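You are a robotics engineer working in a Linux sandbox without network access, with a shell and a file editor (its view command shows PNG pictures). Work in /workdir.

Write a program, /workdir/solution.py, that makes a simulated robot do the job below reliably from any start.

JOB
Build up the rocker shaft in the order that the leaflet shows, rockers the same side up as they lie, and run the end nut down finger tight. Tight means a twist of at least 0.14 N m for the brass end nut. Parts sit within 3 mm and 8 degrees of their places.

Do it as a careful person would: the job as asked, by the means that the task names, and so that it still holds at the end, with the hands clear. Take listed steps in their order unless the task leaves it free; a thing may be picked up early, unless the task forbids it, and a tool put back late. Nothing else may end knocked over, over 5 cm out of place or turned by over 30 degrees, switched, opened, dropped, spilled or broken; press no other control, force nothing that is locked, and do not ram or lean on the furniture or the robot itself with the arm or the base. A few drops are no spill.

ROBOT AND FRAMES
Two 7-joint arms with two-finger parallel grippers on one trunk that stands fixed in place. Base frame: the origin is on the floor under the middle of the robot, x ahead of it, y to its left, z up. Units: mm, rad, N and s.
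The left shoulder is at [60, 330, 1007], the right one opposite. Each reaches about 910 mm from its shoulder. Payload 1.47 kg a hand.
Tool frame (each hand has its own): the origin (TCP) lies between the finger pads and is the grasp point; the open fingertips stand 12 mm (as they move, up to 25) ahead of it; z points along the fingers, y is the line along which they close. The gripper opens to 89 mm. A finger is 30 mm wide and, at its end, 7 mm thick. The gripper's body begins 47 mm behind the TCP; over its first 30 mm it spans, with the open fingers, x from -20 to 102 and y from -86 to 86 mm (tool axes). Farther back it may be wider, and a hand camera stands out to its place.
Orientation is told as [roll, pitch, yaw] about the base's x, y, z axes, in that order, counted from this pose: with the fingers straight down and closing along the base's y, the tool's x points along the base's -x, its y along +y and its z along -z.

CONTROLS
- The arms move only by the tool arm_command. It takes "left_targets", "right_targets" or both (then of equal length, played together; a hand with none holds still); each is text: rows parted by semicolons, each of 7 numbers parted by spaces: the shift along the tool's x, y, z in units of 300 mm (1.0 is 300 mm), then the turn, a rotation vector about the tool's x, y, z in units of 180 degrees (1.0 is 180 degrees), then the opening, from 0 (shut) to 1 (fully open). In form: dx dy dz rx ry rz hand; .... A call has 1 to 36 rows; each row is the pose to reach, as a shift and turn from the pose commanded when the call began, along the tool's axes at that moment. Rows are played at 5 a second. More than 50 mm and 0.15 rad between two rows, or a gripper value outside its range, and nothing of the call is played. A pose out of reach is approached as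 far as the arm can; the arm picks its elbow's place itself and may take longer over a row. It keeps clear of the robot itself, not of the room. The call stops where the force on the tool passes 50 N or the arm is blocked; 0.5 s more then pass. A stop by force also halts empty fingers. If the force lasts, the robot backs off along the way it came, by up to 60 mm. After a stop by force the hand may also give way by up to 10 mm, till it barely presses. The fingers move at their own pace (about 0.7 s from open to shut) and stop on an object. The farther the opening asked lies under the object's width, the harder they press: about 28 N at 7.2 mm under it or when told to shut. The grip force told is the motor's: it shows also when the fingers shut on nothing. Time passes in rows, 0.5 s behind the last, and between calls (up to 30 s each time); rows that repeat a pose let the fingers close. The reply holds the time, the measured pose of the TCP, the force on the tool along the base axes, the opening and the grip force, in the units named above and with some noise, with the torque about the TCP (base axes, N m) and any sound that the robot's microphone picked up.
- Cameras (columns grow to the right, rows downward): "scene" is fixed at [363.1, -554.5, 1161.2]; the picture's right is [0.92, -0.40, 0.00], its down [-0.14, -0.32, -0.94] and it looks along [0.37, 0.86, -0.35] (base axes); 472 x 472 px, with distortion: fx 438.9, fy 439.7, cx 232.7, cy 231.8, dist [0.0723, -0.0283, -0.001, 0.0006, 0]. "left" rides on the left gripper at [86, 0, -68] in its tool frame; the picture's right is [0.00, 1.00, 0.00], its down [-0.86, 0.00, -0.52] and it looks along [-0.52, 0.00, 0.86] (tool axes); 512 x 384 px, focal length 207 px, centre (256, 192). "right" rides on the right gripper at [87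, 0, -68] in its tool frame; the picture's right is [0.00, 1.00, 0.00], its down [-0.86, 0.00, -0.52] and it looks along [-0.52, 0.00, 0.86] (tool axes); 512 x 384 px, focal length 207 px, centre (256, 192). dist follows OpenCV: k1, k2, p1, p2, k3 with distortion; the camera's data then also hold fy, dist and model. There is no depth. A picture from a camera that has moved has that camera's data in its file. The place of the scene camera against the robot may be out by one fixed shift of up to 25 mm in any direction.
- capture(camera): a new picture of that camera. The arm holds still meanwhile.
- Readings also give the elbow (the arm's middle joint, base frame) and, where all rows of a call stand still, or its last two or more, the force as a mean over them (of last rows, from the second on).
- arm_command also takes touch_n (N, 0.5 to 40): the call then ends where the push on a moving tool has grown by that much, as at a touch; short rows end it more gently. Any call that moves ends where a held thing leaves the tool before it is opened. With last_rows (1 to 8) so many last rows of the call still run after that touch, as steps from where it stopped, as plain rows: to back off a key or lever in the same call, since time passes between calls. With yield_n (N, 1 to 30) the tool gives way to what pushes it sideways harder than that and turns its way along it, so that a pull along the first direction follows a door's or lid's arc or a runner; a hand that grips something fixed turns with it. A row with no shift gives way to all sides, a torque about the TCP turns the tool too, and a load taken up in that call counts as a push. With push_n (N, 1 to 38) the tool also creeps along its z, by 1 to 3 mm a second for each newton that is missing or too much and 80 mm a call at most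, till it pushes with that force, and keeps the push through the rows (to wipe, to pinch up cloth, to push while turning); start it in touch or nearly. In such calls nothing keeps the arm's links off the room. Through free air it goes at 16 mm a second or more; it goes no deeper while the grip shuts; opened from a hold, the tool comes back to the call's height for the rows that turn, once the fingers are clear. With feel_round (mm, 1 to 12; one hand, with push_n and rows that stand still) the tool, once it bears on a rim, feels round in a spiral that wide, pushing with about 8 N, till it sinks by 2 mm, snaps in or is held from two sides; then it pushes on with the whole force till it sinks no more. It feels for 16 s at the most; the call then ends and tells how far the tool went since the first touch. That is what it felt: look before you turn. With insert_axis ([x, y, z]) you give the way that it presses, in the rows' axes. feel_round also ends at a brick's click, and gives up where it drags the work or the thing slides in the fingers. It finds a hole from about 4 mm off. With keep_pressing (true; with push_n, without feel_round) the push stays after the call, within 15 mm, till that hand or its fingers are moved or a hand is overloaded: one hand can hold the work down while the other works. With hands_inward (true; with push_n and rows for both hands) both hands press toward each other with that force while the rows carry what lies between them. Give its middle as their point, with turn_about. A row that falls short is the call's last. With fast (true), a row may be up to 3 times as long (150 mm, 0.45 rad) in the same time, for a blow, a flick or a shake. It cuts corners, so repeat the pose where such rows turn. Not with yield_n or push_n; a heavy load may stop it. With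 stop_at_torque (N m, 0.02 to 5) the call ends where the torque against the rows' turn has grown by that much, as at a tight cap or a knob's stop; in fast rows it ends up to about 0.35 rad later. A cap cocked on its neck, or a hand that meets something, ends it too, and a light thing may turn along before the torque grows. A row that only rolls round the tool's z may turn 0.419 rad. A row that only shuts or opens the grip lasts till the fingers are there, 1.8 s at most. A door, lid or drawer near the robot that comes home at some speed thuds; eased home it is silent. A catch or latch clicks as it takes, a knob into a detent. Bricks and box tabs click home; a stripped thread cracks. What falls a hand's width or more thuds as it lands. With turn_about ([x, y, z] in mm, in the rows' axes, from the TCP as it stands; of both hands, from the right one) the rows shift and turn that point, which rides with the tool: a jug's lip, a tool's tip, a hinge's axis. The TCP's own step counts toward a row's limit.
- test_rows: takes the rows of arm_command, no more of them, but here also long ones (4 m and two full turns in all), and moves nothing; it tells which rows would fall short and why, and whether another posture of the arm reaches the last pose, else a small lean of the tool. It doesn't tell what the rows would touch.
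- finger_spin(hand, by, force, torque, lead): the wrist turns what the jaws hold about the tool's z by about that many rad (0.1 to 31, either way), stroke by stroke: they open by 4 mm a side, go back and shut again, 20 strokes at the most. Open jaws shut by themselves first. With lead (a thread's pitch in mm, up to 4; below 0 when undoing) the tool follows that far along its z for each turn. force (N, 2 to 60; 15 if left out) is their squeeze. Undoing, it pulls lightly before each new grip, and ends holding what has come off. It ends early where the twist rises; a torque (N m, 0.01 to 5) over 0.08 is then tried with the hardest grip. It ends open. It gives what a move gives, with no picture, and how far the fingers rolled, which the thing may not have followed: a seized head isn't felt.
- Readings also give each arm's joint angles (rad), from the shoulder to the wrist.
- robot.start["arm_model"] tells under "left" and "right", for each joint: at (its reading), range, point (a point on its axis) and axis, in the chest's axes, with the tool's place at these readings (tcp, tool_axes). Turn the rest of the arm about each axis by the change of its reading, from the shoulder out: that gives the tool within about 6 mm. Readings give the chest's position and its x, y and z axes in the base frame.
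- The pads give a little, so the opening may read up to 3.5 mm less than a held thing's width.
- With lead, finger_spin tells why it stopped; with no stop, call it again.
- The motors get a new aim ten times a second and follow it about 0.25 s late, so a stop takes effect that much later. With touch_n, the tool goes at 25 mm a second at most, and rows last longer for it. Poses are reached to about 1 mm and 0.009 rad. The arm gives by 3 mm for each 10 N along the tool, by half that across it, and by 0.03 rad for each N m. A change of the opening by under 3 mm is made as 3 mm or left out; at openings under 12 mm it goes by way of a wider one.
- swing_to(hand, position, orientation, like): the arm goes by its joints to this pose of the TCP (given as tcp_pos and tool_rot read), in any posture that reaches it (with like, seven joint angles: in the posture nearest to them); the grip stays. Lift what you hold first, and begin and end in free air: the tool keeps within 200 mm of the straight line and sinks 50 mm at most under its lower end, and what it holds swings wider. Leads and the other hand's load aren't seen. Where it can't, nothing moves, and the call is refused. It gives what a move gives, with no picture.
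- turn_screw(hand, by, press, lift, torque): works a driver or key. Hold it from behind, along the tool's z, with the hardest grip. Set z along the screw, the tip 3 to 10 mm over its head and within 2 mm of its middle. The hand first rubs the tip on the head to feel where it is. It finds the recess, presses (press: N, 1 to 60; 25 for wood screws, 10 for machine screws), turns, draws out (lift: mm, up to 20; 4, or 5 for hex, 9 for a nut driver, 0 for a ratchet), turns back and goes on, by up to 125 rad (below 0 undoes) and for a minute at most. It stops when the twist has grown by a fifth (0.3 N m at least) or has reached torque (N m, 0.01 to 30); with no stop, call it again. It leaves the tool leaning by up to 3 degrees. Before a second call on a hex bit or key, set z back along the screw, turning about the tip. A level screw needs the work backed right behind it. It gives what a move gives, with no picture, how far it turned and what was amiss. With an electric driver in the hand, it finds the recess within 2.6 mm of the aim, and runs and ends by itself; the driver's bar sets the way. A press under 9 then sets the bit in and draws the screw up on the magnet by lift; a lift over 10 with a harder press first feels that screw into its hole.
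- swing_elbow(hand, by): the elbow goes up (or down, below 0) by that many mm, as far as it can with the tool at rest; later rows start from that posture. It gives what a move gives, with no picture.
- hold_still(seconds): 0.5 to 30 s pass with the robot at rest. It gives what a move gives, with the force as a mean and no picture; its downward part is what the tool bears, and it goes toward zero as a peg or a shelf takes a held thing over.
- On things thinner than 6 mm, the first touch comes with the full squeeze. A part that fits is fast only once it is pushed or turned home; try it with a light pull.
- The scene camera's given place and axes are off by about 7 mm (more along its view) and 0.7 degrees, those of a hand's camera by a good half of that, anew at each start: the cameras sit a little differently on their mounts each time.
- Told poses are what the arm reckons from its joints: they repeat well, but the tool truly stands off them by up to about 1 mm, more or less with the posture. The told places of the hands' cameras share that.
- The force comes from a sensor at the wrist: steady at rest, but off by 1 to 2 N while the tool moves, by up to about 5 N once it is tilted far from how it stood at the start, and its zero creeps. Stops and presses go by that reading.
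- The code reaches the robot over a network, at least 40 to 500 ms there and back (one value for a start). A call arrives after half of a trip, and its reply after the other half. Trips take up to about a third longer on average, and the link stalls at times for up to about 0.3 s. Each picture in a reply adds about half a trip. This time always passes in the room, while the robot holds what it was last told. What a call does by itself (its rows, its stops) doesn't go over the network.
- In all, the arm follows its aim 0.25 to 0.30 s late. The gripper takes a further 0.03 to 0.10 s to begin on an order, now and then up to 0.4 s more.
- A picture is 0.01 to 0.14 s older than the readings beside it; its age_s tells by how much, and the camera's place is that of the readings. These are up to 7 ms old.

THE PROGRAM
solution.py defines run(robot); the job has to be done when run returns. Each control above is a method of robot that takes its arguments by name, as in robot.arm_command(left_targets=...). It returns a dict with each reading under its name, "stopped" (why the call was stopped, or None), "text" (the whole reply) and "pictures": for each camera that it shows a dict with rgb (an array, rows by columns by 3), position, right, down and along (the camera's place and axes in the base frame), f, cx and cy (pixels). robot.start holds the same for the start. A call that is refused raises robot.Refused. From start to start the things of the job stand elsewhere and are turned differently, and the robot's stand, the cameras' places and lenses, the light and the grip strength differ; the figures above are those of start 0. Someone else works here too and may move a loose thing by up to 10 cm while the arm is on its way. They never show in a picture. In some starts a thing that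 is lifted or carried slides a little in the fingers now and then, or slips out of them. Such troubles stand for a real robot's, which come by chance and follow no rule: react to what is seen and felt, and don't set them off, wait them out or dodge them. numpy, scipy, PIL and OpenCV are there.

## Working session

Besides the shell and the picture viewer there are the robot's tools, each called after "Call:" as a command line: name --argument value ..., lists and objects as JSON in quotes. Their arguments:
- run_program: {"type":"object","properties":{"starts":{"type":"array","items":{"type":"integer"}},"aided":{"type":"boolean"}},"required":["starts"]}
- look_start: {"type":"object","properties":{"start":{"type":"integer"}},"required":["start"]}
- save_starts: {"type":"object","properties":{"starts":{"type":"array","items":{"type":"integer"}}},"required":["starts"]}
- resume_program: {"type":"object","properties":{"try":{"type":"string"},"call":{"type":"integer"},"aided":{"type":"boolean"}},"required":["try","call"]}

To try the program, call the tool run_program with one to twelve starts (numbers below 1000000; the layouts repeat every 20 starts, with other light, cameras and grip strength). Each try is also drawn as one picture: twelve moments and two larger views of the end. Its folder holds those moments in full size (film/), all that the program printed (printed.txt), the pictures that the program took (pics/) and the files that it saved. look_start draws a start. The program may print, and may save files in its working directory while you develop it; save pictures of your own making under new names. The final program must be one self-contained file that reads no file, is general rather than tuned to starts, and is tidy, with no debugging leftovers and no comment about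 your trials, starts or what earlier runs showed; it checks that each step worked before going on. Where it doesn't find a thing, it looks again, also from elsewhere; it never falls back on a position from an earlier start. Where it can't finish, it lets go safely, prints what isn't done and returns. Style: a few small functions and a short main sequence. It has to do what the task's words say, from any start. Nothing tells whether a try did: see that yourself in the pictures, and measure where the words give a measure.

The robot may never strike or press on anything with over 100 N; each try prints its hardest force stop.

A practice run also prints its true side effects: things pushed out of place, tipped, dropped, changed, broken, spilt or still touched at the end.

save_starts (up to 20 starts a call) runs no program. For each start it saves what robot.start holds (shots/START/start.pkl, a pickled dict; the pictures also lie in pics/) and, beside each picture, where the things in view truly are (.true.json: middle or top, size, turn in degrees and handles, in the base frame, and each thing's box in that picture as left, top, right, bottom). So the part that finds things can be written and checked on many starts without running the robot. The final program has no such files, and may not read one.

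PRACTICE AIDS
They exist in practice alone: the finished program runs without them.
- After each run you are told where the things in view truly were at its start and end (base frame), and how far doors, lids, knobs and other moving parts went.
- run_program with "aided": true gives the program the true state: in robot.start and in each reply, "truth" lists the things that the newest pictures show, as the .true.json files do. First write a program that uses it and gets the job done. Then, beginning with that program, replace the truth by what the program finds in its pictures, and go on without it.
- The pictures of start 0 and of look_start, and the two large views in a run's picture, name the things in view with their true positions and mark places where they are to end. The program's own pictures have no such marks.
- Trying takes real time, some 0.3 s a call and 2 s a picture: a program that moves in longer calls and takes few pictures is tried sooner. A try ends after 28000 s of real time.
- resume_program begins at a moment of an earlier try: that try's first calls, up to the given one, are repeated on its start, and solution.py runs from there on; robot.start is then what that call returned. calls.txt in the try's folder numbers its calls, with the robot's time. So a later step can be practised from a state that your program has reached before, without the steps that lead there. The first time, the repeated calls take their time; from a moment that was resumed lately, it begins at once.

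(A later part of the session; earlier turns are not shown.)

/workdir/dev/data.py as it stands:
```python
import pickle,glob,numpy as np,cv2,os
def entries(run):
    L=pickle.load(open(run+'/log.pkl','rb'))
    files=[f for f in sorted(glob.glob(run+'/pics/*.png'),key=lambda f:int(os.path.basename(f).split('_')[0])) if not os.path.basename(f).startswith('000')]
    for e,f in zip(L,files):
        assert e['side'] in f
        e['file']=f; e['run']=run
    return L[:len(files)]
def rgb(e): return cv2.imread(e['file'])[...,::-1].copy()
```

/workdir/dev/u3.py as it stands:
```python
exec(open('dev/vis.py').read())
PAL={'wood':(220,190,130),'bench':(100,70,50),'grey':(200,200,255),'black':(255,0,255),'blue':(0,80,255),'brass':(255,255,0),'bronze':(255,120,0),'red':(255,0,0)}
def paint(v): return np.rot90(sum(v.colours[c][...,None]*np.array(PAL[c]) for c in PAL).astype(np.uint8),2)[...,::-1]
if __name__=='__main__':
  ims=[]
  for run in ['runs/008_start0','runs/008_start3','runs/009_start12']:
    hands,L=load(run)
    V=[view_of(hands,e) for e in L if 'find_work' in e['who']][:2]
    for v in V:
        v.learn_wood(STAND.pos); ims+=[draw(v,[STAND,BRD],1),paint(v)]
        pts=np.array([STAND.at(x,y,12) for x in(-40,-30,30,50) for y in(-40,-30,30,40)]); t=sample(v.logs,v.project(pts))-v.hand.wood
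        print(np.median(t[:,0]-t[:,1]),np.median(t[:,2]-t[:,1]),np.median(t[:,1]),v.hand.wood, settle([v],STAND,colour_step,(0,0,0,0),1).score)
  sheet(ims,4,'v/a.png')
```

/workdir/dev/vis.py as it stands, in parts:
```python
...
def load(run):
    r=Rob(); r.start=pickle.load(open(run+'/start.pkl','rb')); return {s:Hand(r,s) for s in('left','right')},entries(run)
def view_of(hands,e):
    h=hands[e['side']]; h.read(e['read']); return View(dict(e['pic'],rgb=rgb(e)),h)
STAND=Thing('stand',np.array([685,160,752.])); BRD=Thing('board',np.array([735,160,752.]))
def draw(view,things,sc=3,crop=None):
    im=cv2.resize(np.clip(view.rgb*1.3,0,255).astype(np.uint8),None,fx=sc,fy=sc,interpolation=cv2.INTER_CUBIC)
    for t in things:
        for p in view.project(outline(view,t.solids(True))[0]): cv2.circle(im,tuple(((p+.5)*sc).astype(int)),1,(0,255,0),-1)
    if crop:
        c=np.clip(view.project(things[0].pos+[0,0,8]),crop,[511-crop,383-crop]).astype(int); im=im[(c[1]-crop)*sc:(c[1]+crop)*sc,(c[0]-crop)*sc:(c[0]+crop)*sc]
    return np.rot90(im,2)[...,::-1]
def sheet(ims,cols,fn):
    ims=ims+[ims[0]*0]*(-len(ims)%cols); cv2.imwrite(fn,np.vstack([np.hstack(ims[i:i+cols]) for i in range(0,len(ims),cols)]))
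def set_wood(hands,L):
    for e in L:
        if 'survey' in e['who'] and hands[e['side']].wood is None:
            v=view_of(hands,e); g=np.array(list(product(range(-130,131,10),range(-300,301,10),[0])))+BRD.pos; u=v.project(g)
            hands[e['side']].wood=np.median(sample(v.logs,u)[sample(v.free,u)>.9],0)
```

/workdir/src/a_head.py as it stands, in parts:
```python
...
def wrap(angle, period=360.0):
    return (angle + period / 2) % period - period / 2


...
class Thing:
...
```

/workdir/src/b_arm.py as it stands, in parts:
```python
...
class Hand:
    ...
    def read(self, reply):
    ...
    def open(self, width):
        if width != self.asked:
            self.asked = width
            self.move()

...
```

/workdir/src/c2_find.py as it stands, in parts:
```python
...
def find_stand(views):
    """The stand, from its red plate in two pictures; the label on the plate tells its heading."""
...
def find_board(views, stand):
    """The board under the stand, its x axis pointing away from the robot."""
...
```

```bash
cd /workdir; grep -h -A1 "finge " runs/013_start1[457]/printed.txt | grep "#" | sed -e 's/ q\[[^]]*\]//' | cut -c1-330; echo; sed -n '/#235 /,/#259 /p' runs/013_start16/printed.txt | grep -v REFUSED | sed -e 's/ q\[[^]]*\]//' -e 's/persist>//' | cut -c1-330; echo; sed -n '/#186 /,/#233 /p' runs/013_start3/printed.txt | sed -e 's/ q\[[^]]*\]//' -e 's/persist>//' | cut -c1-170
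```

```text
   #328 t623 persist>fit_nut>screw l finge p[685.5, 160.5, 1035.5] w39.1 F[0.3, 0.3, 0.2]  
   #329 t683 persist>fit_nut>screw l finge p[685.0, 160.1, 1031.9] w39.1 F[0.2, 0.0, 0.1]  
   #330 t716 persist>fit_nut>screw l finge p[684.7, 160.1, 1031.5] w39.6 F[0.4, 0.1, 0.0] the twist at the wrist rose to the torque asked for 
   #316 t606 persist>fit_nut>screw l finge p[685.1, 159.1, 1036.8] w39.3 F[-0.4, -0.1, 0.0]  
   #317 t667 persist>fit_nut>screw l finge p[684.1, 159.5, 1033.5] w39.3 F[-0.1, -0.1, 0.3]  
   #318 t689 persist>fit_nut>screw l finge p[684.6, 159.2, 1033.6] w39.3 F[-0.2, -0.4, -0.2] the twist at the wrist rose to the torque asked for 
   #316 t661 persist>fit_nut>screw l finge p[685.3, 160.2, 1033.5] w39.2 F[1.1, -0.4, 0.0]  
   #317 t722 persist>fit_nut>screw l finge p[685.5, 160.5, 1027.9] w39.2 F[1.1, -0.9, 0.4]  

   #236 t491 bring_over_shaft>travel>swing l swing p[743.9, 307.5, 1051.7] w28.8 F[0.8, 0.2, -1.0]  
   #238 t493 bring_over_shaft>travel>swing l swing p[743.9, 307.6, 1051.5] w28.8 F[0.9, 0.4, -1.1]  
   #240 t495 bring_over_shaft>travel>swing l swing p[583.6, 307.5, 1051.9] w28.8 F[0.9, 0.4, -1.1]  
   #242 t498 bring_over_shaft>travel>swing l swing p[506.7, 408.9, 1192.3] w28.8 F[1.3, 0.3, -0.8]  
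   #244 t500 bring_over_shaft>travel>swing l swing p[584.0, 306.7, 1050.4] w28.8 F[0.9, 0.6, -0.8]  
   #245 t507 bring_over_shaft>travel>swing l swing p[367.9, 157.8, 1051.0] w28.8 F[0.8, 0.4, -1.1]  
   #246 t509 bring_over_shaft>travel>swing l swing p[568.6, 158.5, 1055.8] w28.8 F[0.6, 0.5, -0.8]  
   #247 bring_over_shaft picture
   #248 t511 bring_over_shaft l arm_c p[678.3, 157.0, 1056.3] w28.8 F[0.9, 0.0, -1.0]  
   #249 t515 slide_on>sink l arm_c p[677.8, 158.1, 1033.6] w28.8 F[0.3, 1.3, -0.9] stopped in row 11 (left hand): the force on the tool changed by as much as was asked; the commanded pose now lies on the row's line, as far along as the tool got 
   #250 t518 slide_on>feel_down l arm_c p[678.4, 158.5, 1028.0] w28.8 F[1.3, 1.4, 0.6] stopped in row 1 (left hand): it sank and bears again, or is held from two sides; the commanded pose is now the measured one 
   #251 t519 slide_on>sink l arm_c p[678.6, 158.5, 1027.6] w28.8 F[1.8, 0.5, -0.4] stopped in row 3 (left hand): the force on the tool changed by as much as was asked; the commanded pose now lies on the row's line, as far along as the tool got 
   #252 t521 slide_on>sink l arm_c p[678.5, 158.6, 1027.6] w28.8 F[0.9, 0.5, -0.1] stopped in row 3 (left hand): the force on the tool changed by as much as was asked; the commanded pose now lies on the row's line, as far along as the tool got 
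   #253 t522 slide_on>sink l arm_c p[678.5, 158.6, 1027.4] w28.8 F[0.7, 0.4, -0.2] stopped in row 3 (left hand): the force on the tool changed by as much as was asked; the commanded pose now lies on the row's line, as far along as the tool got 
   #254 t524 inspect>open l arm_c p[678.5, 158.6, 1027.3] w44.3 F[0.7, 0.4, 0.0]  
   #255 t525 inspect l arm_c p[678.5, 158.6, 1027.4] w44.3 F[0.9, 0.3, -0.2]  
   #256 t526 inspect l arm_c p[678.2, 157.5, 1077.9] w44.3 F[0.8, 0.4, -0.5]  
   #257 inspect picture
   #258 t529 inspect>back_off l arm_c p[578.2, 157.8, 1078.1] w44.3 F[0.7, 0.2, -0.1]  
the pedestal is not on the shaft; trying again
   #259 t534 fetch>survey>go>travel>swing l swing p[600.2, 356.7, 991.5] w44.3 F[0.2, 0.5, -0.2]  

   #186 t340 inspect>back_off r arm_c p[630.8, 67.0, 1032.3] w39.2 F[-0.3, 1.3, 0.1]  
SEATED spring [-0.6    0.675  0.   ] 0.0 0.7413625717163086
   #187 t343 fetch>survey>go>park>travel>swing r swing p[420.2, -298.8, 1037.2] w39.2 F[-0.8, 1.1, 0.4]  
   #188 t346 fetch>survey>go>travel>swing l swing p[666.9, 404.3, 999.5] w62.8 F[-0.4, 0.3, 0.0]  
   #189 t347 fetch>survey>open l arm_c p[666.7, 404.2, 999.2] w88.8 F[0.0, 0.5, 0.0]  
   #190 fetch>survey picture
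   #191 t350 fetch>pick_up>go>travel>swing l swing p[761.2, 422.7, 872.7] w88.8 F[0.1, 0.5, 0.4]  
   #192 t351 fetch>pick_up>open l arm_c p[761.3, 422.4, 872.1] w41.6 F[0.1, 0.1, 0.2]  
   #193 fetch>pick_up picture
FOUND black rocker [764.74775234 413.68512456 751.59301758] -4.0000000000000115 0.3408248722553253
   #194 t352 fetch>pick_up>close_on l arm_c p[763.1, 420.9, 816.9] w41.6 F[0.1, 0.1, 0.8]  
   #195 t355 fetch>pick_up>close_on l arm_c p[762.5, 420.6, 781.6] w41.6 F[0.2, -0.2, 0.5]  
   #196 t356 fetch>pick_up>close_on>open l arm_c p[762.5, 420.7, 781.9] w27.2 F[-0.2, 0.0, 0.5]  
   #197 t357 fetch>pick_up l arm_c p[761.7, 421.0, 871.7] w27.2 F[-0.3, -0.2, -0.5]  
   #198 t359 bring_over_shaft>travel>swing l swing p[653.6, 276.0, 1049.5] w0.0 F[-0.3, 0.3, 1.5] stopped (left hand): the held thing left the tool; the commanded pose is
   #199 t361 bring_over_shaft>travel>swing l swing p[721.6, 421.6, 1051.1] w0.0 F[0.1, 0.1, 0.2]  
   #200 t363 bring_over_shaft>travel>swing l swing p[640.1, 268.0, 1056.9] w0.0 F[0.5, -0.1, 0.5]  
the black rocker slipped from the fingers; trying again
   #201 t364 empty_hands>open l arm_c p[640.1, 267.8, 1056.0] w44.8 F[0.1, 0.0, 0.5]  
   #202 t367 fetch>survey>go>park>travel>swing l swing p[420.1, 300.6, 1037.2] w44.8 F[0.3, 0.0, 0.5]  
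   #203 t370 fetch>survey>go>travel>swing r swing p[601.5, -37.5, 991.9] w39.2 F[-0.4, 0.9, -0.5]  
   #204 t372 fetch>survey>open r arm_c p[601.6, -36.6, 992.0] w88.8 F[-0.4, 1.0, -0.3]  
   #205 fetch>survey picture
no black rocker was found within reach; trying again
   #206 t376 fetch>survey>go>park>travel>swing r swing p[420.1, -300.4, 1037.1] w88.8 F[-0.7, 1.2, -0.1]  
   #207 t378 fetch>survey>go>travel>swing l swing p[642.3, 483.4, 951.5] w44.8 F[-0.1, 0.3, 0.3]  
   #208 t380 fetch>survey>open l arm_c p[642.2, 483.1, 951.5] w88.8 F[-0.2, 0.3, 0.2]  
   #209 fetch>survey picture
   #210 t383 fetch>survey>go>park>travel>swing l swing p[420.0, 300.2, 1036.9] w88.8 F[0.0, 0.2, 0.4]  
   #211 t385 fetch>survey>go>travel>swing r swing p[642.6, -156.3, 951.2] w88.8 F[-0.5, 0.7, 0.4]  
   #212 fetch>survey picture
   #213 t389 fetch>pick_up>go>park>travel>swing r swing p[419.6, -300.6, 1037.5] w88.8 F[-0.3, 1.5, 0.0]  
   #214 t392 fetch>pick_up>go>travel>swing l swing p[650.7, 263.1, 872.2] w88.8 F[-0.2, -0.1, 0.6]  
   #215 t393 fetch>pick_up>open l arm_c p[649.9, 262.9, 871.7] w42.4 F[0.0, 0.1, 0.5]  
   #216 fetch>pick_up picture
FOUND black rocker [649.74775234 254.58512456 751.59301758] 344.0 0.33939728140830994
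   #217 t394 fetch>pick_up>close_on l arm_c p[649.5, 260.8, 817.0] w42.4 F[-0.2, 0.0, 0.5]  
   #218 t397 fetch>pick_up>close_on l arm_c p[649.9, 261.5, 781.8] w42.4 F[0.0, 0.0, 0.7]  
   #219 t398 fetch>pick_up>close_on>open l arm_c p[649.9, 261.5, 781.9] w27.2 F[-0.1, 0.2, 0.7]  
   #220 t399 fetch>pick_up l arm_c p[650.3, 260.9, 872.4] w27.2 F[0.0, 0.1, -0.4]  
   #221 t401 bring_over_shaft>travel>swing l swing p[640.1, 267.8, 1056.6] w27.2 F[-0.2, -0.2, -0.1]  
   #222 bring_over_shaft picture
   #223 t403 bring_over_shaft l arm_c p[681.7, 166.8, 1056.7] w27.2 F[0.1, -0.1, -0.5]  
   #224 t407 slide_on>sink l arm_c p[682.6, 165.9, 1028.0] w27.2 F[0.4, -0.4, 1.3] stopped in row 14 (left hand): the force on the tool changed by as much as was asked; t
   #225 t408 slide_on>sink l arm_c p[682.3, 166.0, 1027.9] w27.2 F[0.1, -0.1, 1.1] stopped in row 3 (left hand): the force on the tool changed by as much as was asked; th
   #226 t409 slide_on>sink l arm_c p[682.5, 165.9, 1028.1] w27.2 F[0.7, -2.2, 1.7] stopped in row 3 (left hand): the force on the tool changed by as much as was asked; th
   #227 t410 slide_on>sink l arm_c p[682.4, 166.1, 1027.9] w27.2 F[0.3, -2.2, 2.1] stopped in row 3 (left hand): the force on the tool changed by as much as was asked; th
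   #228 t411 inspect>open l arm_c p[681.3, 167.2, 1028.1] w41.6 F[-0.1, -0.2, 0.7]  
   #229 t412 inspect l arm_c p[680.6, 168.1, 1028.1] w41.6 F[0.0, -0.2, 0.7]  
   #230 t414 inspect l arm_c p[682.5, 165.5, 1061.5] w41.6 F[-0.1, 0.0, 0.6]  
   #231 inspect picture
   #232 t416 inspect>back_off l arm_c p[643.0, 256.8, 1061.8] w41.6 F[-0.1, -0.5, 0.7]  
the black rocker is not on the shaft; trying again
   #233 t418 fetch>survey>go>travel>swing l swing p[666.8, 402.9, 999.4] w41.6 F[-0.4, -0.2, 0.1]  
```

```bash
cd /workdir; cat > dev/show.py <<'EOF'
exec(open('dev/u3.py').read().split("if __name__")[0])
# usage: run n1 n2 ...  : pictures with colour maps
ims=[]
for spec in sys.argv[1:]:
    run,ns=spec.split(':'); hands,L=load('runs/'+run); set_wood(hands,L)
    for n in ns.split(','):
        e=min(L,key=lambda e:abs(e['n']-int(n.rstrip('c')))); v=view_of(hands,e)
        T=[Thing(*t) for k,t in e['things'].items()]
        print(run,e['n'],e['who'],[(t.name,t.pos,round(t.heading)) for t in T],[(t['name'][:5],t['centre'],t['yaw'],t['tilt']) for t in e['truth'] or [] if t['tilt']>3 and 'leaf' not in t['name']])
        ims.append(draw(v,T,1))
        if n.endswith('c'): ims.append(paint(v))
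sheet(ims,min(4,len(ims)),'v/a.png')
EOF
python dev/show.py 013_start12:64c,70c 013_start3:203,224,231,241 013_start16:246,257,262 013_start14:49
```

```text
013_start12 62 persist>inspect [('pedestal', array([685.88, 158.35, 792.37]), 0)] []
013_start12 70 persist>fetch>pick_up [('blue rocker', array([ 617.85, -105.37,  738.37]), 3)] []
013_start3 205 persist>fetch>survey [] [('black', [649.0, 254.0, 764.0], -112.0, 13)]
013_start3 222 persist>bring_over_shaft [('black rocker', array([684.48, 159.54, 941.59]), 0)] [('black', [643.0, 260.0, 1040.0], -94.0, 12)]
013_start3 231 persist>inspect [('black rocker', array([684.74, 159.57, 941.59]), 0)] [('black', [685.0, 157.0, 1009.0], -95.0, 16)]
013_start3 241 persist>fetch>pick_up [('black rocker', array([ 508.35, -104.11,  739.59]), 156)] [('black', [685.0, 157.0, 1009.0], -95.0, 16)]
013_start16 247 persist>bring_over_shaft [('pedestal', array([685.24, 158.09, 957.22]), 0)] [('alloy', [564.0, 158.0, 1034.0], -90.0, 9)]
013_start16 257 persist>inspect [('pedestal', array([685.05, 157.23, 957.22]), 0)] [('alloy', [674.0, 159.0, 1006.0], -90.0, 8)]
013_start16 261 persist>fetch>survey [] [('alloy', [674.0, 159.0, 1006.0], -90.0, 8)]
013_start14 48 persist>fetch>pick_up [('pedestal', array([631.28, 305.92, 751.12]), -1)] []
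```

View /workdir/v/a.png

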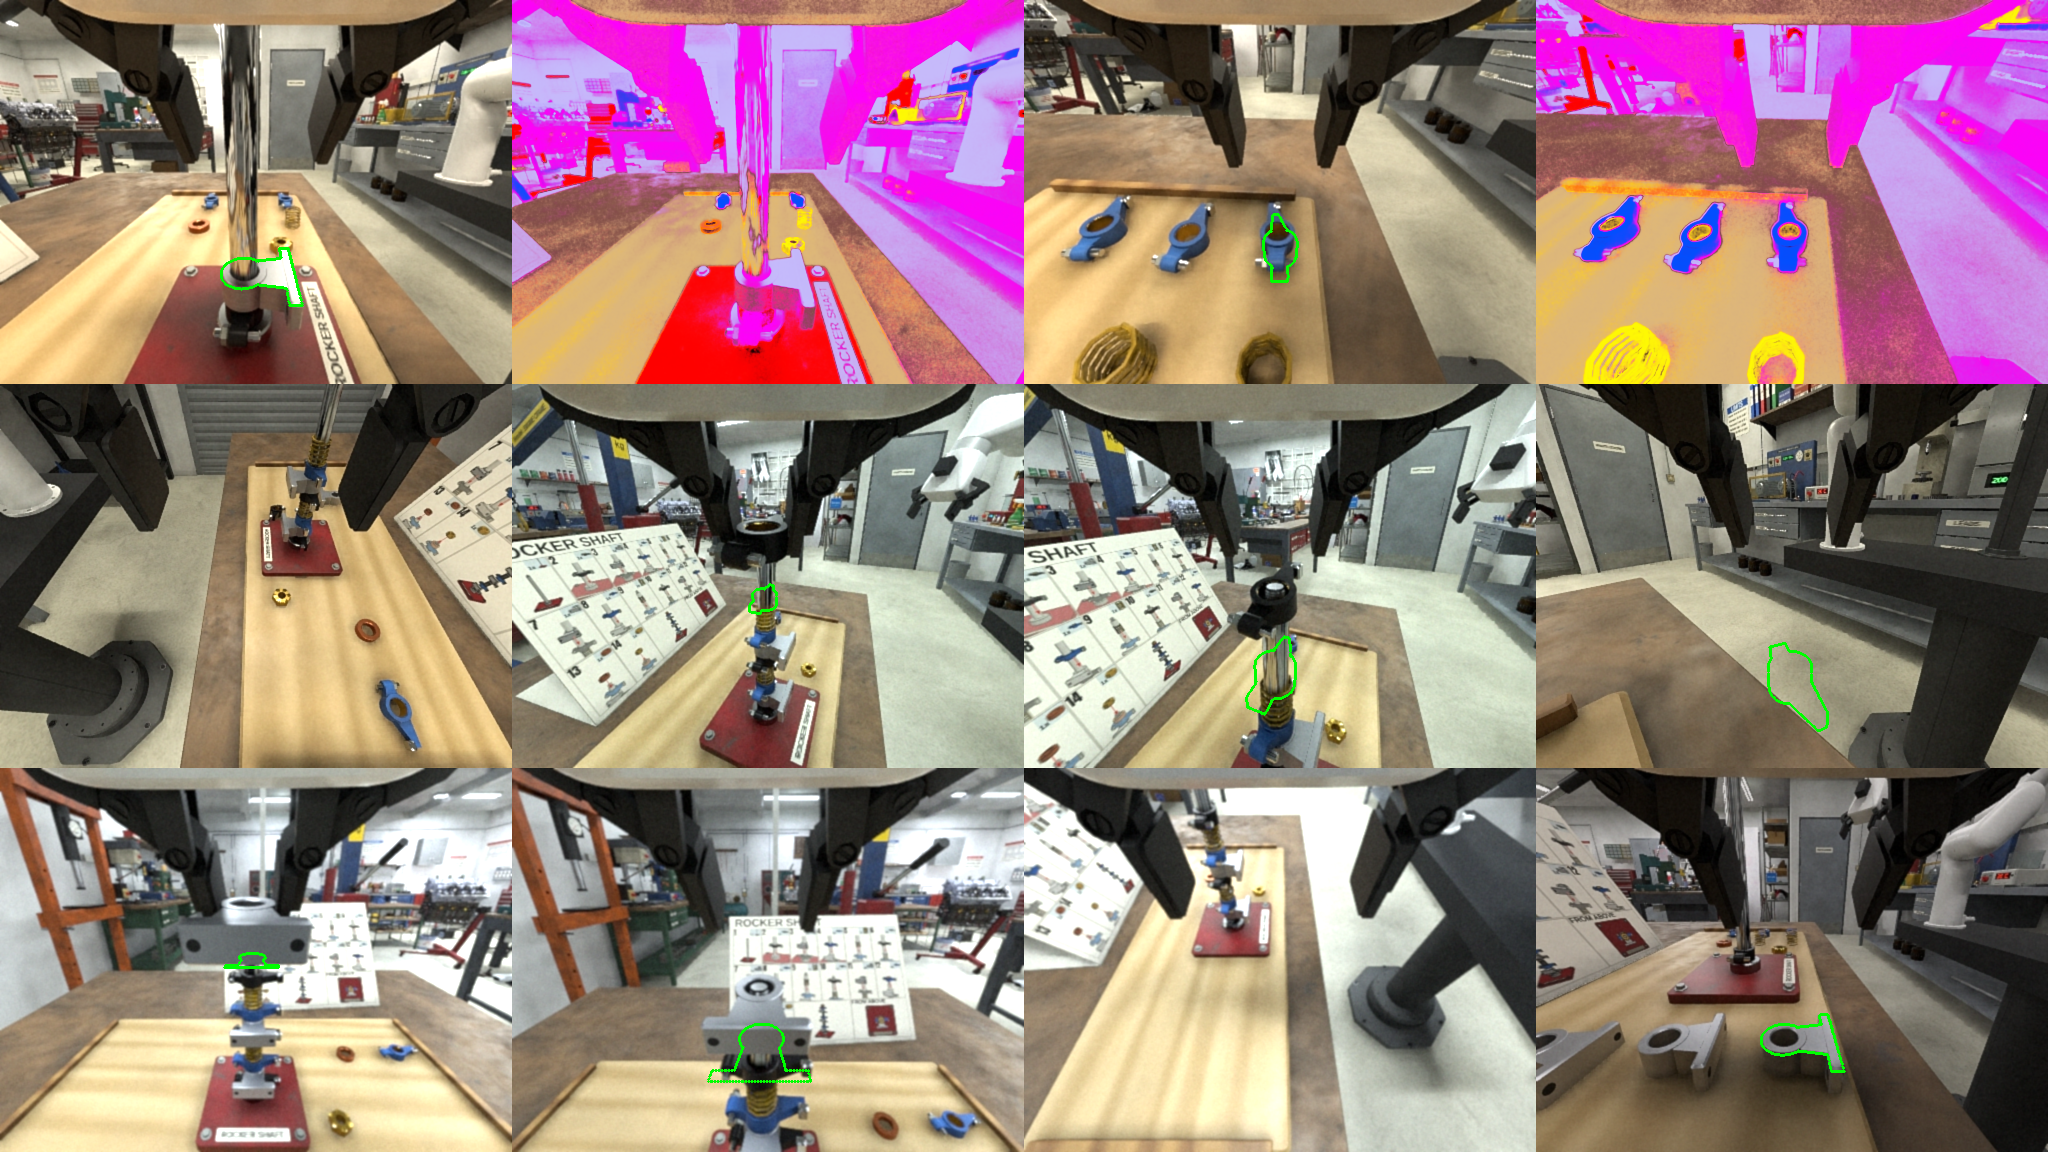

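```bash
cd /workdir; cat > dev/u13.py <<'EOF'
exec(open('dev/vis.py').read())
for run in sorted(glob.glob(sys.argv[1])):
    hands,L=load(run)
    V=[view_of(hands,e) for e in L if 'find_work' in e['who']][:2]
    st=find_stand(V); b=find_board(V,st)
    out=[]
    for e in L:
        if 'bring_over' in e['who']:
            t=[t for t in e['truth'] if t['centre'][2]>1015]
            if t: out.append('%s %d/%d'%(t[0]['name'][:3],wrap(t[0]['yaw']+90) if t[0]['name'][:3] in('bla','blu','all') else 0,t[0]['tilt']))
    print(run[-7:],st.pos-STAND.pos,b.pos-BRD.pos,'%.1f %.2f'%(b.heading,b.score),' '.join(out))
EOF
python dev/u13.py 'runs/013*'; sed -n '/#46 /,/#54 /p' runs/013_start14/printed.txt | sed -e 's/ q\[[^]]*\]//' -e 's/persist>//' | cut -c1-170;  python dev/show.py 013_start12:3c,4c
```

```text
start12 [ 5.73 -2.88 -5.16] [ 7.58 81.07 -5.16] -0.2 0.15 bla -1/0 all 1/0
start14 [-0.92  0.89  2.99] [ 2.43 -0.06  2.99] -0.2 0.36 bla -1/1 all 1/0 blu -1/0 yel 0/0 bla 0/1 all 1/0 blu -1/0 yel 0/0 bla 0/0 all 1/0 blu -1/0 bro 0/0 bra 0/1
start15 [-1.39 -0.77 -0.24] [ 2.56  0.63 -0.24] -0.3 0.33 bla 0/0 all 0/1 blu -2/0 yel 0/0 bla 0/0 all 0/1 blu -2/1 yel 0/0 bla 0/0 all 1/0 blu -1/0 bro 0/0 bra 0/0
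start16 [ 0.26 -7.53 -3.09] [ 7.01 -3.23 -3.09] 0.3 0.24 bla 0/0 all 0/0 blu -2/0 yel 0/0 bla -2/0 all 1/0 blu -2/0 yel 0/0 bla 0/0 all 0/9
start17 [ 2.35 -1.23 -3.88] [-0.25  2.47 -3.88] 0.5 0.28 bla -1/0 all 0/0 blu -1/1 yel 0/1 bla 0/0 all 2/0 blu -2/0 yel 0/0 bla 0/0 all 0/0 blu -1/0 bro 0/0 bra 0/0
_start3 [ 5.6  -5.66 -8.12] [ 6.81  3.44 -8.12] 0.0 0.24 bla 0/0 all 1/0 blu -1/0 yel 0/0 bla 1/0 all 1/0 blu -2/1 yel 0/0 bla -4/12
   #46 t89 fetch>pick_up>go>travel>swing l swing p[622.0, 312.4, 870.0] w88.8 F[0.9, 0.0, -0.7]  
   #47 t90 fetch>pick_up>open l arm_c p[621.6, 313.8, 869.8] w62.8 F[1.1, 0.0, -0.7]  
   #48 fetch>pick_up picture
FOUND pedestal [631.57663978 304.21716542 751.11572266] -2.0 0.7350220084190369
   #49 t91 fetch>pick_up>close_on l arm_c p[622.6, 311.7, 814.4] w62.8 F[0.9, -0.2, -0.7]  
   #50 t94 fetch>pick_up>close_on l arm_c p[621.9, 311.7, 779.8] w62.8 F[0.9, 0.0, -0.7]  
   #51 t95 fetch>pick_up>close_on>open l arm_c p[622.2, 311.3, 780.2] w0.0 F[0.9, -0.1, -0.4]  
   #52 t96 fetch>pick_up>close_on>let_go>open l arm_c p[622.2, 312.1, 779.8] w62.8 F[0.8, -0.2, -0.7]  
   #53 t98 fetch>pick_up>close_on>let_go l arm_c p[621.8, 312.6, 869.6] w62.8 F[1.0, 0.0, -0.7]  
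the pedestal did not come between the fingers; trying again
   #54 t99 fetch>survey>go>travel>swing l swing p[598.1, 360.9, 991.3] w62.8 F[0.2, -0.1, 0.2]  
013_start12 3 find_work [] []
013_start12 4 find_work [] []
```

View /workdir/v/a.png

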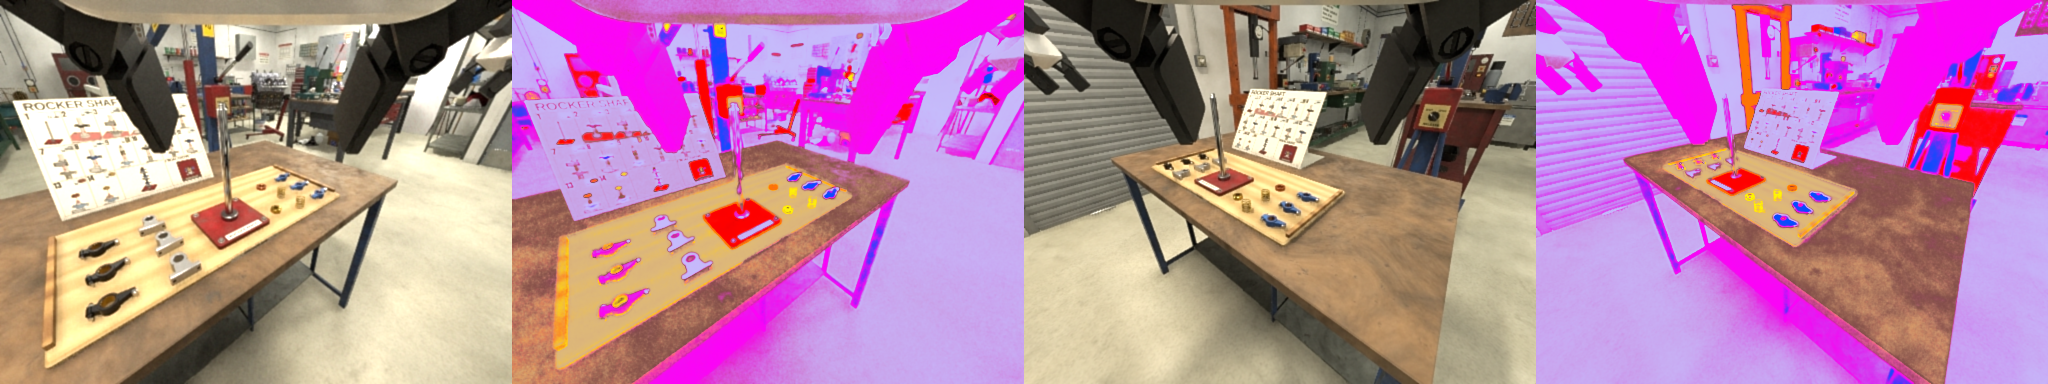

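```bash
cd /workdir; cat dev/build.sh; wc -l src/*.py; cat src/a_head.py src/b_arm.py
```

```text
#!/bin/bash
cd /workdir; cat src/a_head.py src/b_arm.py src/c_see.py src/c2_find.py src/d_plan.py src/e_steps.py "$@" > solution.py; python -c "import ast;ast.parse(open('/workdir/solution.py').read())"
  149 src/a_head.py
  162 src/b_arm.py
  114 src/c2_find.py
  131 src/c_see.py
  204 src/d_plan.py
  320 src/e_steps.py
 1080 total
"""Builds up the rocker shaft and runs its end nut down finger tight.

Each part is found with a hand camera, taken by its hub with the hand leaning so far that
the shaft passes behind the gripper, threaded on by feel and carried down to its seat.
Lengths are in mm, headings in degrees about the base's z axis.
"""
from collections import Counter
from dataclasses import dataclass, replace
from functools import cached_property, lru_cache
from itertools import islice, product

import cv2
import numpy as np
from scipy.ndimage import gaussian_filter
from scipy.spatial.transform import Rotation

# The leaflet's order, from the foot of the shaft up.
GROUP = ["black rocker", "pedestal", "blue rocker"]
ORDER = GROUP + ["spring"] + GROUP + ["spring"] + GROUP + ["collar", "nut"]

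PLATE_TOP, FIRST_SEAT, SHOULDER, SHAFT_TOP = 12.0, 26.0, 254.0, 264.0  # over the board
BOARD_THICKNESS = 12.0
THREAD_PITCH, NUT_TORQUE = 1.5, 0.2
LEAN = 40.0  # of the hand, from the vertical, while it carries a part down the shaft
HOVER, HEADROOM = 90.0, 10.0  # of the hand over a loose part, of a held part over the shaft
UP = np.array([0.0, 0.0, 1.0])
FINGERS_DOWN = np.diag([-1.0, 1.0, -1.0])


class Trouble(Exception):
    """A step did not work out."""


def spin(heading):
    return Rotation.from_euler("z", heading, degrees=True).as_matrix()


def toward(heading):
    return spin(heading)[:, 0]


def wrap(angle, period=360.0):
    return (angle + period / 2) % period - period / 2


def tool_axes(heading, lean):
    """The fingers point down and, by `lean`, toward `heading`; the camera trails."""
    return Rotation.from_euler("yz", [-lean, heading], degrees=True).as_matrix() @ FINGERS_DOWN


# ---------------------------------------------------------------- the things

def prism(outline, low, high):
    return np.array([[(x, y, z) for x, y in outline] for z in (low, high)], float)


def block(x0, x1, y0, y1, low, high):
    return prism([(x0, y0), (x1, y0), (x1, y1), (x0, y1)], low, high)


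def disc(radius, low, high, x=0.0, y=0.0, corners=24):
    angles = np.arange(corners) * 2 * np.pi / corners
    return prism(np.c_[x + radius * np.cos(angles), y + radius * np.sin(angles)], low, high)


@dataclass(frozen=True)
class Kind:
    """A kind of thing, about its bore, lying as it is to sit when the stand's label faces -x."""
    colour: str
    height: float
    solids: tuple  # convex prisms
    grips: tuple = ()  # heading of the hand, point (x, y) between the fingers, width
    period: float = 360.0  # the turn after which it looks the same; 0 for round things
    shown: tuple = ()  # the prisms that have its colour, where not all do
    match: float = 0.42  # the least score at which it counts as seen


def hub_grips(width, headings):
    return tuple((heading, (0.0, 0.0), width) for heading in headings)


ROCKER_BODY = (
    disc(14, 0, 16),
    prism([(8.5, -11), (-7.5, -12), (2, -35), (7, -35)], 3, 13),
    prism([(7.5, 11), (6, 18), (-5, 18), (-7, 11)], 3, 13),
    block(-5.5, 6.5, 18, 27.5, 4, 12))
ROCKER = Kind(
    "black", 16.0, (*ROCKER_BODY, block(-12, 14.5, 20.5, 25.5, 6, 10), disc(4.3, 3, 13, -1.5, -33.5)),
    hub_grips(28, (-68, 68, -90, 90, -112, 112)) + ((0, (0, -5), 67), (180, (0, -5), 67)),
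    shown=ROCKER_BODY, match=0.2)
PEDESTAL_BODY = (
    disc(15, 0, 20),
    prism([(-9, 11.5), (-27, 14.5), (-27, -14.5), (-9, -11.5)], 0, 20),
    block(-34, -27, -27, 27, 0, 20))
PLATE = prism([(x * a, y * b) for x, y in ((1, 1), (-1, 1), (-1, -1), (1, -1))
               for a, b in ((70, 65), (65, 70))[::x * y]], 0, PLATE_TOP - 1)
BOARD = block(-150, 150, -330, 330, -8, 0)
KINDS = {
    "black rocker": ROCKER,
    "blue rocker": replace(ROCKER, colour="blue", match=0.42),
    "pedestal": Kind("grey", 20.0, PEDESTAL_BODY,
                     ((-90, (-9.5, 0), 49), (90, (-9.5, 0), 49)) + hub_grips(30, (0, 180, 155, -155)),
                     shown=tuple(solid[1:] for solid in PEDESTAL_BODY)),
    "spring": Kind("brass", 30.0, (disc(12.5, 0, 30),), hub_grips(25, range(-180, 180, 15)), 0,
                   shown=(disc(12.2, 2, 27.5),)),
    "collar": Kind("bronze", 10.0, (disc(15.5, 0, 10),), hub_grips(31, range(-180, 180, 15)), 0),
    "nut": Kind("brass", 12.0, (disc(15, 0, 12, corners=6),), hub_grips(26, range(-180, 180, 60)), 60),
    "stand": Kind("red", PLATE_TOP, (PLATE, disc(18, 0, FIRST_SEAT), disc(9, 0, SHAFT_TOP)),
                  period=90, shown=(PLATE,), match=0.22),
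    "board": Kind("yellowish", 0.0, (BOARD, block(-140, 140, 312, 326, 0, 12),
                                block(-140, 140, -326, -312, 0, 12)), period=180, shown=(BOARD,), match=0.05),
}

# Colours against the board's: the logs of red over green, of blue over green and of green,
# each with its spread.
COLOURS = {
    "wood": ((0.0, 0.0, -0.1), (0.04, 0.07, 0.45)),
    "bench": ((0.02, 0.13, -0.55), (0.04, 0.05, 0.35)),
    "grey": ((-0.14, 0.30, 0.0), (0.05, 0.08, 0.35)),
    "black": ((-0.08, 0.2, -2.0), (0.14, 0.25, 0.8)),
    "blue": ((-0.38, 0.64, -0.5), (0.12, 0.16, 0.45)),
    "brass": ((0.05, -0.42, -0.45), (0.07, 0.2, 0.6)),
    "bronze": ((0.36, -0.14, -0.65), (0.11, 0.13, 0.5)),
    "red": ((0.5, 0.27, -1.15), (0.18, 0.1, 0.5)),
}


@dataclass(frozen=True, eq=False)
class Thing:
    name: str
    pos: np.ndarray  # the middle of the bore at the thing's underside
    heading: float = 0.0
    score: float = 1.0  # how well it matched the picture

    @property
    def kind(self):
        return KINDS[self.name]

    def at(self, *local):
        return self.pos + spin(self.heading) @ local

    def solids(self, shown=False):
        turn = spin(self.heading).T
        return [self.pos + solid @ turn for solid in shown and self.kind.shown or self.kind.solids]

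    def distance(self, other):
        return np.linalg.norm((self.pos - other.pos)[:2])


# ---------------------------------------------------------------- the arms

class Chain:
    """An arm's kinematics, from the model that the robot gives."""
    REST_PULL = np.array([0.0, 0.0, 1.0, 0.0, 0.5, 0.0, 0.15])  # elbow up, wrist mid-range

    def __init__(self, start, side):
        model, chest = start["arm_model"][side], np.array(start["chest position"])
        self.at = np.array(model["at"])
        self.low, self.high = np.array(model["range"]).T
        self.points = np.array(model["point"]) + chest
        self.axes = np.array(model["axis"])
        self.tcp = np.array(model["tcp"]) + chest
        self.tool = Rotation.from_matrix(np.transpose(model["tool_axes"])).as_matrix()

    def forward(self, joints):
        """The TCP, the tool's axes, and each joint's point and axis."""
        turns = Rotation.from_rotvec(self.axes * (joints - self.at)[:, None]).as_matrix()
        turn, shift, points, axes = np.eye(3), np.zeros(3), [], []
        for point, axis, own in zip(self.points, self.axes, turns):
            points.append(turn @ point + shift)
            axes.append(turn @ axis)
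            shift, turn = shift + turn @ (point - own @ point), turn @ own
        return turn @ self.tcp + shift, turn @ self.tool, np.array(points), np.array(axes)

    def solve(self, pos, tool, joints):
        """Joint angles for a pose, continued from `joints`; None where it is out of reach."""
        for step in range(60):
            at, now, points, axes = self.forward(joints)
            error = np.r_[(pos - at) / 300, Rotation.from_matrix(tool @ now.T).as_rotvec()]
            if step > 25 and np.linalg.norm(error) < 0.002:
                return joints
            jacobian = np.r_[np.cross(axes, at - points).T / 300, axes.T]
            inverse = jacobian.T @ np.linalg.inv(jacobian @ jacobian.T + 3e-4 * np.eye(6))
            change = inverse @ error
            if step < 22:
                change -= 0.4 * (np.eye(7) - inverse @ jacobian) @ (self.REST_PULL * joints)
            change *= 0.35 / max(0.35, np.abs(change).max())
            joints = np.clip(joints + change, self.low + 0.12, self.high - 0.12)
        return None

    def postures(self, pos, tool):
        """The ways to hold a pose, the wrist rolled one way or the other, the easier first."""
        bearing = np.arctan2(*(pos - self.points[0])[1::-1]) * self.axes[0, 2]
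        seeds = [np.array([bearing, 0.6, 0, 1.7, 0.5 * way, 0.7, 1.8 * way]) for way in (1, -1)]
        found = [self.solve(pos, tool, seed) for seed in seeds]
        found = [joints for joints in found if joints is not None and abs(joints[2]) < 1.0]
        return sorted(found, key=lambda joints: self.REST_PULL @ joints ** 2)


class Hand:
    """One arm with its gripper and camera."""
    FULL_OPENING = 89.0

    def __init__(self, robot, side):
        self.robot, self.side = robot, side
        self.outward = 1 if side == "left" else -1
        self.chain = Chain(robot.start, side)
        self.home = self.chain.points[0] + [360, -30 * self.outward, 30]
        self.rest = self.posture(self.home, -40 * self.outward, 30)
        self.read(robot.start)
        self.asked = self.FULL_OPENING
        picture = robot.start["pictures"][side]
        self.mount = self.axes.T @ (picture["position"] - self.pos)  # the camera's place
        self.mount = calibrate(picture, self)
        self.wood = None  # the board's colour, as this camera sees it
        self.grip = None  # how it holds a part, while it does
        self.origin = None  # where that part lay, and the posture over it

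    def posture(self, pos, heading, lean):
        return next(iter(self.chain.postures(pos, tool_axes(heading, lean))), None)

    def read(self, reply):
        side = self.side
        self.pos = np.array(reply[f"{side}_tcp_pos"])
        self.axes = Rotation.from_euler("xyz", reply[f"{side}_tool_rot"]).as_matrix() @ FINGERS_DOWN
        self.joints = np.array(reply[f"{side}_joint angles"])
        self.force = np.array(reply[f"{side}_wrist_force"])
        self.width = reply[f"{side}_width"]
        self.stopped = reply["stopped"]
        self.commanded = self.pos, self.axes
        return reply

    def move(self, pos=None, axes=None, step=30.0, **options):
        """Goes straight to a pose; tells whether it got there."""
        start, frame = self.commanded
        pos, axes = start if pos is None else pos, frame if axes is None else axes
        shift, turn = frame.T @ (pos - start), Rotation.from_matrix(frame.T @ axes).as_rotvec()
        count = int(min(36, max(np.linalg.norm(shift) / step, np.linalg.norm(turn) / 0.12) + 1))
        opening = min(1.0, self.asked / self.FULL_OPENING)
        rows = [[*shift * share / 300, *turn * share / np.pi, opening]
                for share in np.arange(1, count + 1) / count]
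        text = "; ".join(" ".join(f"{value:.5f}" for value in row) for row in rows)
        self.read(self.robot.arm_command(**{f"{self.side}_targets": text}, **options))
        return self.arrived(pos, axes)

    def arrived(self, pos, axes):
        miss = np.linalg.norm(self.pos - pos)
        if not self.stopped and miss < 2:
            self.commanded = pos, axes
        return not self.stopped and miss < 6

    def open(self, width):
        if width != self.asked:
            self.asked = width
            self.move()

    def swing(self, joints):
        """Goes by the joints to a posture; tells whether it got there."""
        pos, axes = self.chain.forward(joints)[:2]
        angles = Rotation.from_matrix(axes @ FINGERS_DOWN).as_euler("xyz")
        try:
            self.read(self.robot.swing_to(hand=self.side, position=pos.tolist(),
                                          orientation=angles.tolist(), like=joints.tolist()))
        except self.robot.Refused:
            return False
        return self.arrived(pos, axes)

    def feel_down(self, radius):
        """Feels round, pressing straight down, till the held part sinks."""
        self.move(push_n=4, feel_round=radius, insert_axis=(-self.axes[2]).tolist())

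    def screw(self, by):
        """Turns the held nut down, stroke by stroke; tells whether it has come up tight."""
        self.read(reply := self.robot.finger_spin(hand=self.side, by=by, force=20, torque=NUT_TORQUE,
                                                  lead=THREAD_PITCH))
        self.asked = self.width
        print("SPIN", [l for l in reply["text"].split("\n") if "rolled" in l])
        return "rose to the torque asked" in reply["text"]

    def holds(self):
        return self.grip is not None and abs(self.width - self.grip.width + 0.5) < 2.5

    def look(self):
        return View(self.robot.capture(camera=self.side)["pictures"][self.side], self)


def fingertip(width):
    """How far the fingertips stand ahead of the TCP at an opening."""
    return np.interp(width, [29, 45, 54, 67, 89], [25.2, 23.8, 22.2, 19.9, 11.7])


def hand_boxes(width):
    """Boxes round the gripper and its camera in the tool frame, the fingers' first."""
    half, tip = width / 2, fingertip(width)
    boxes = np.array([
        [(-15, 15), (half, half + 7), (tip - 42, tip)],  # finger
        [(-7, 7), (half + 7, half + 12), (tip - 50, tip - 9)],  # its rib
        [(-8, 8), (half, 56 + width / 3), (-65, -30)],  # knuckle
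        [(-20, 20), (0, 48), (-80, -47)], [(-38, 38), (0, 50), (-150, -80)],  # body
        [(-54, -38), (0, 15), (-120, -80)], [(-45, 45), (0, 45), (-290, -150)],
        [(76, 95), (0, 14), (-90, -63)], [(95, 108), (0, 14), (-95, -78)],  # camera
    ])
    return [box * [[1], [side], [1]] for box in boxes for side in (1, -1)]


@lru_cache
def hand_points(width):
    """Points all through the gripper and its camera, in the tool frame."""
    ticks = [[np.linspace(a, b, 3 if abs(b - a) < 10 else 7) for a, b in box]
             for box in hand_boxes(width)]
    return np.array([point for box in ticks for point in product(*box)])
```

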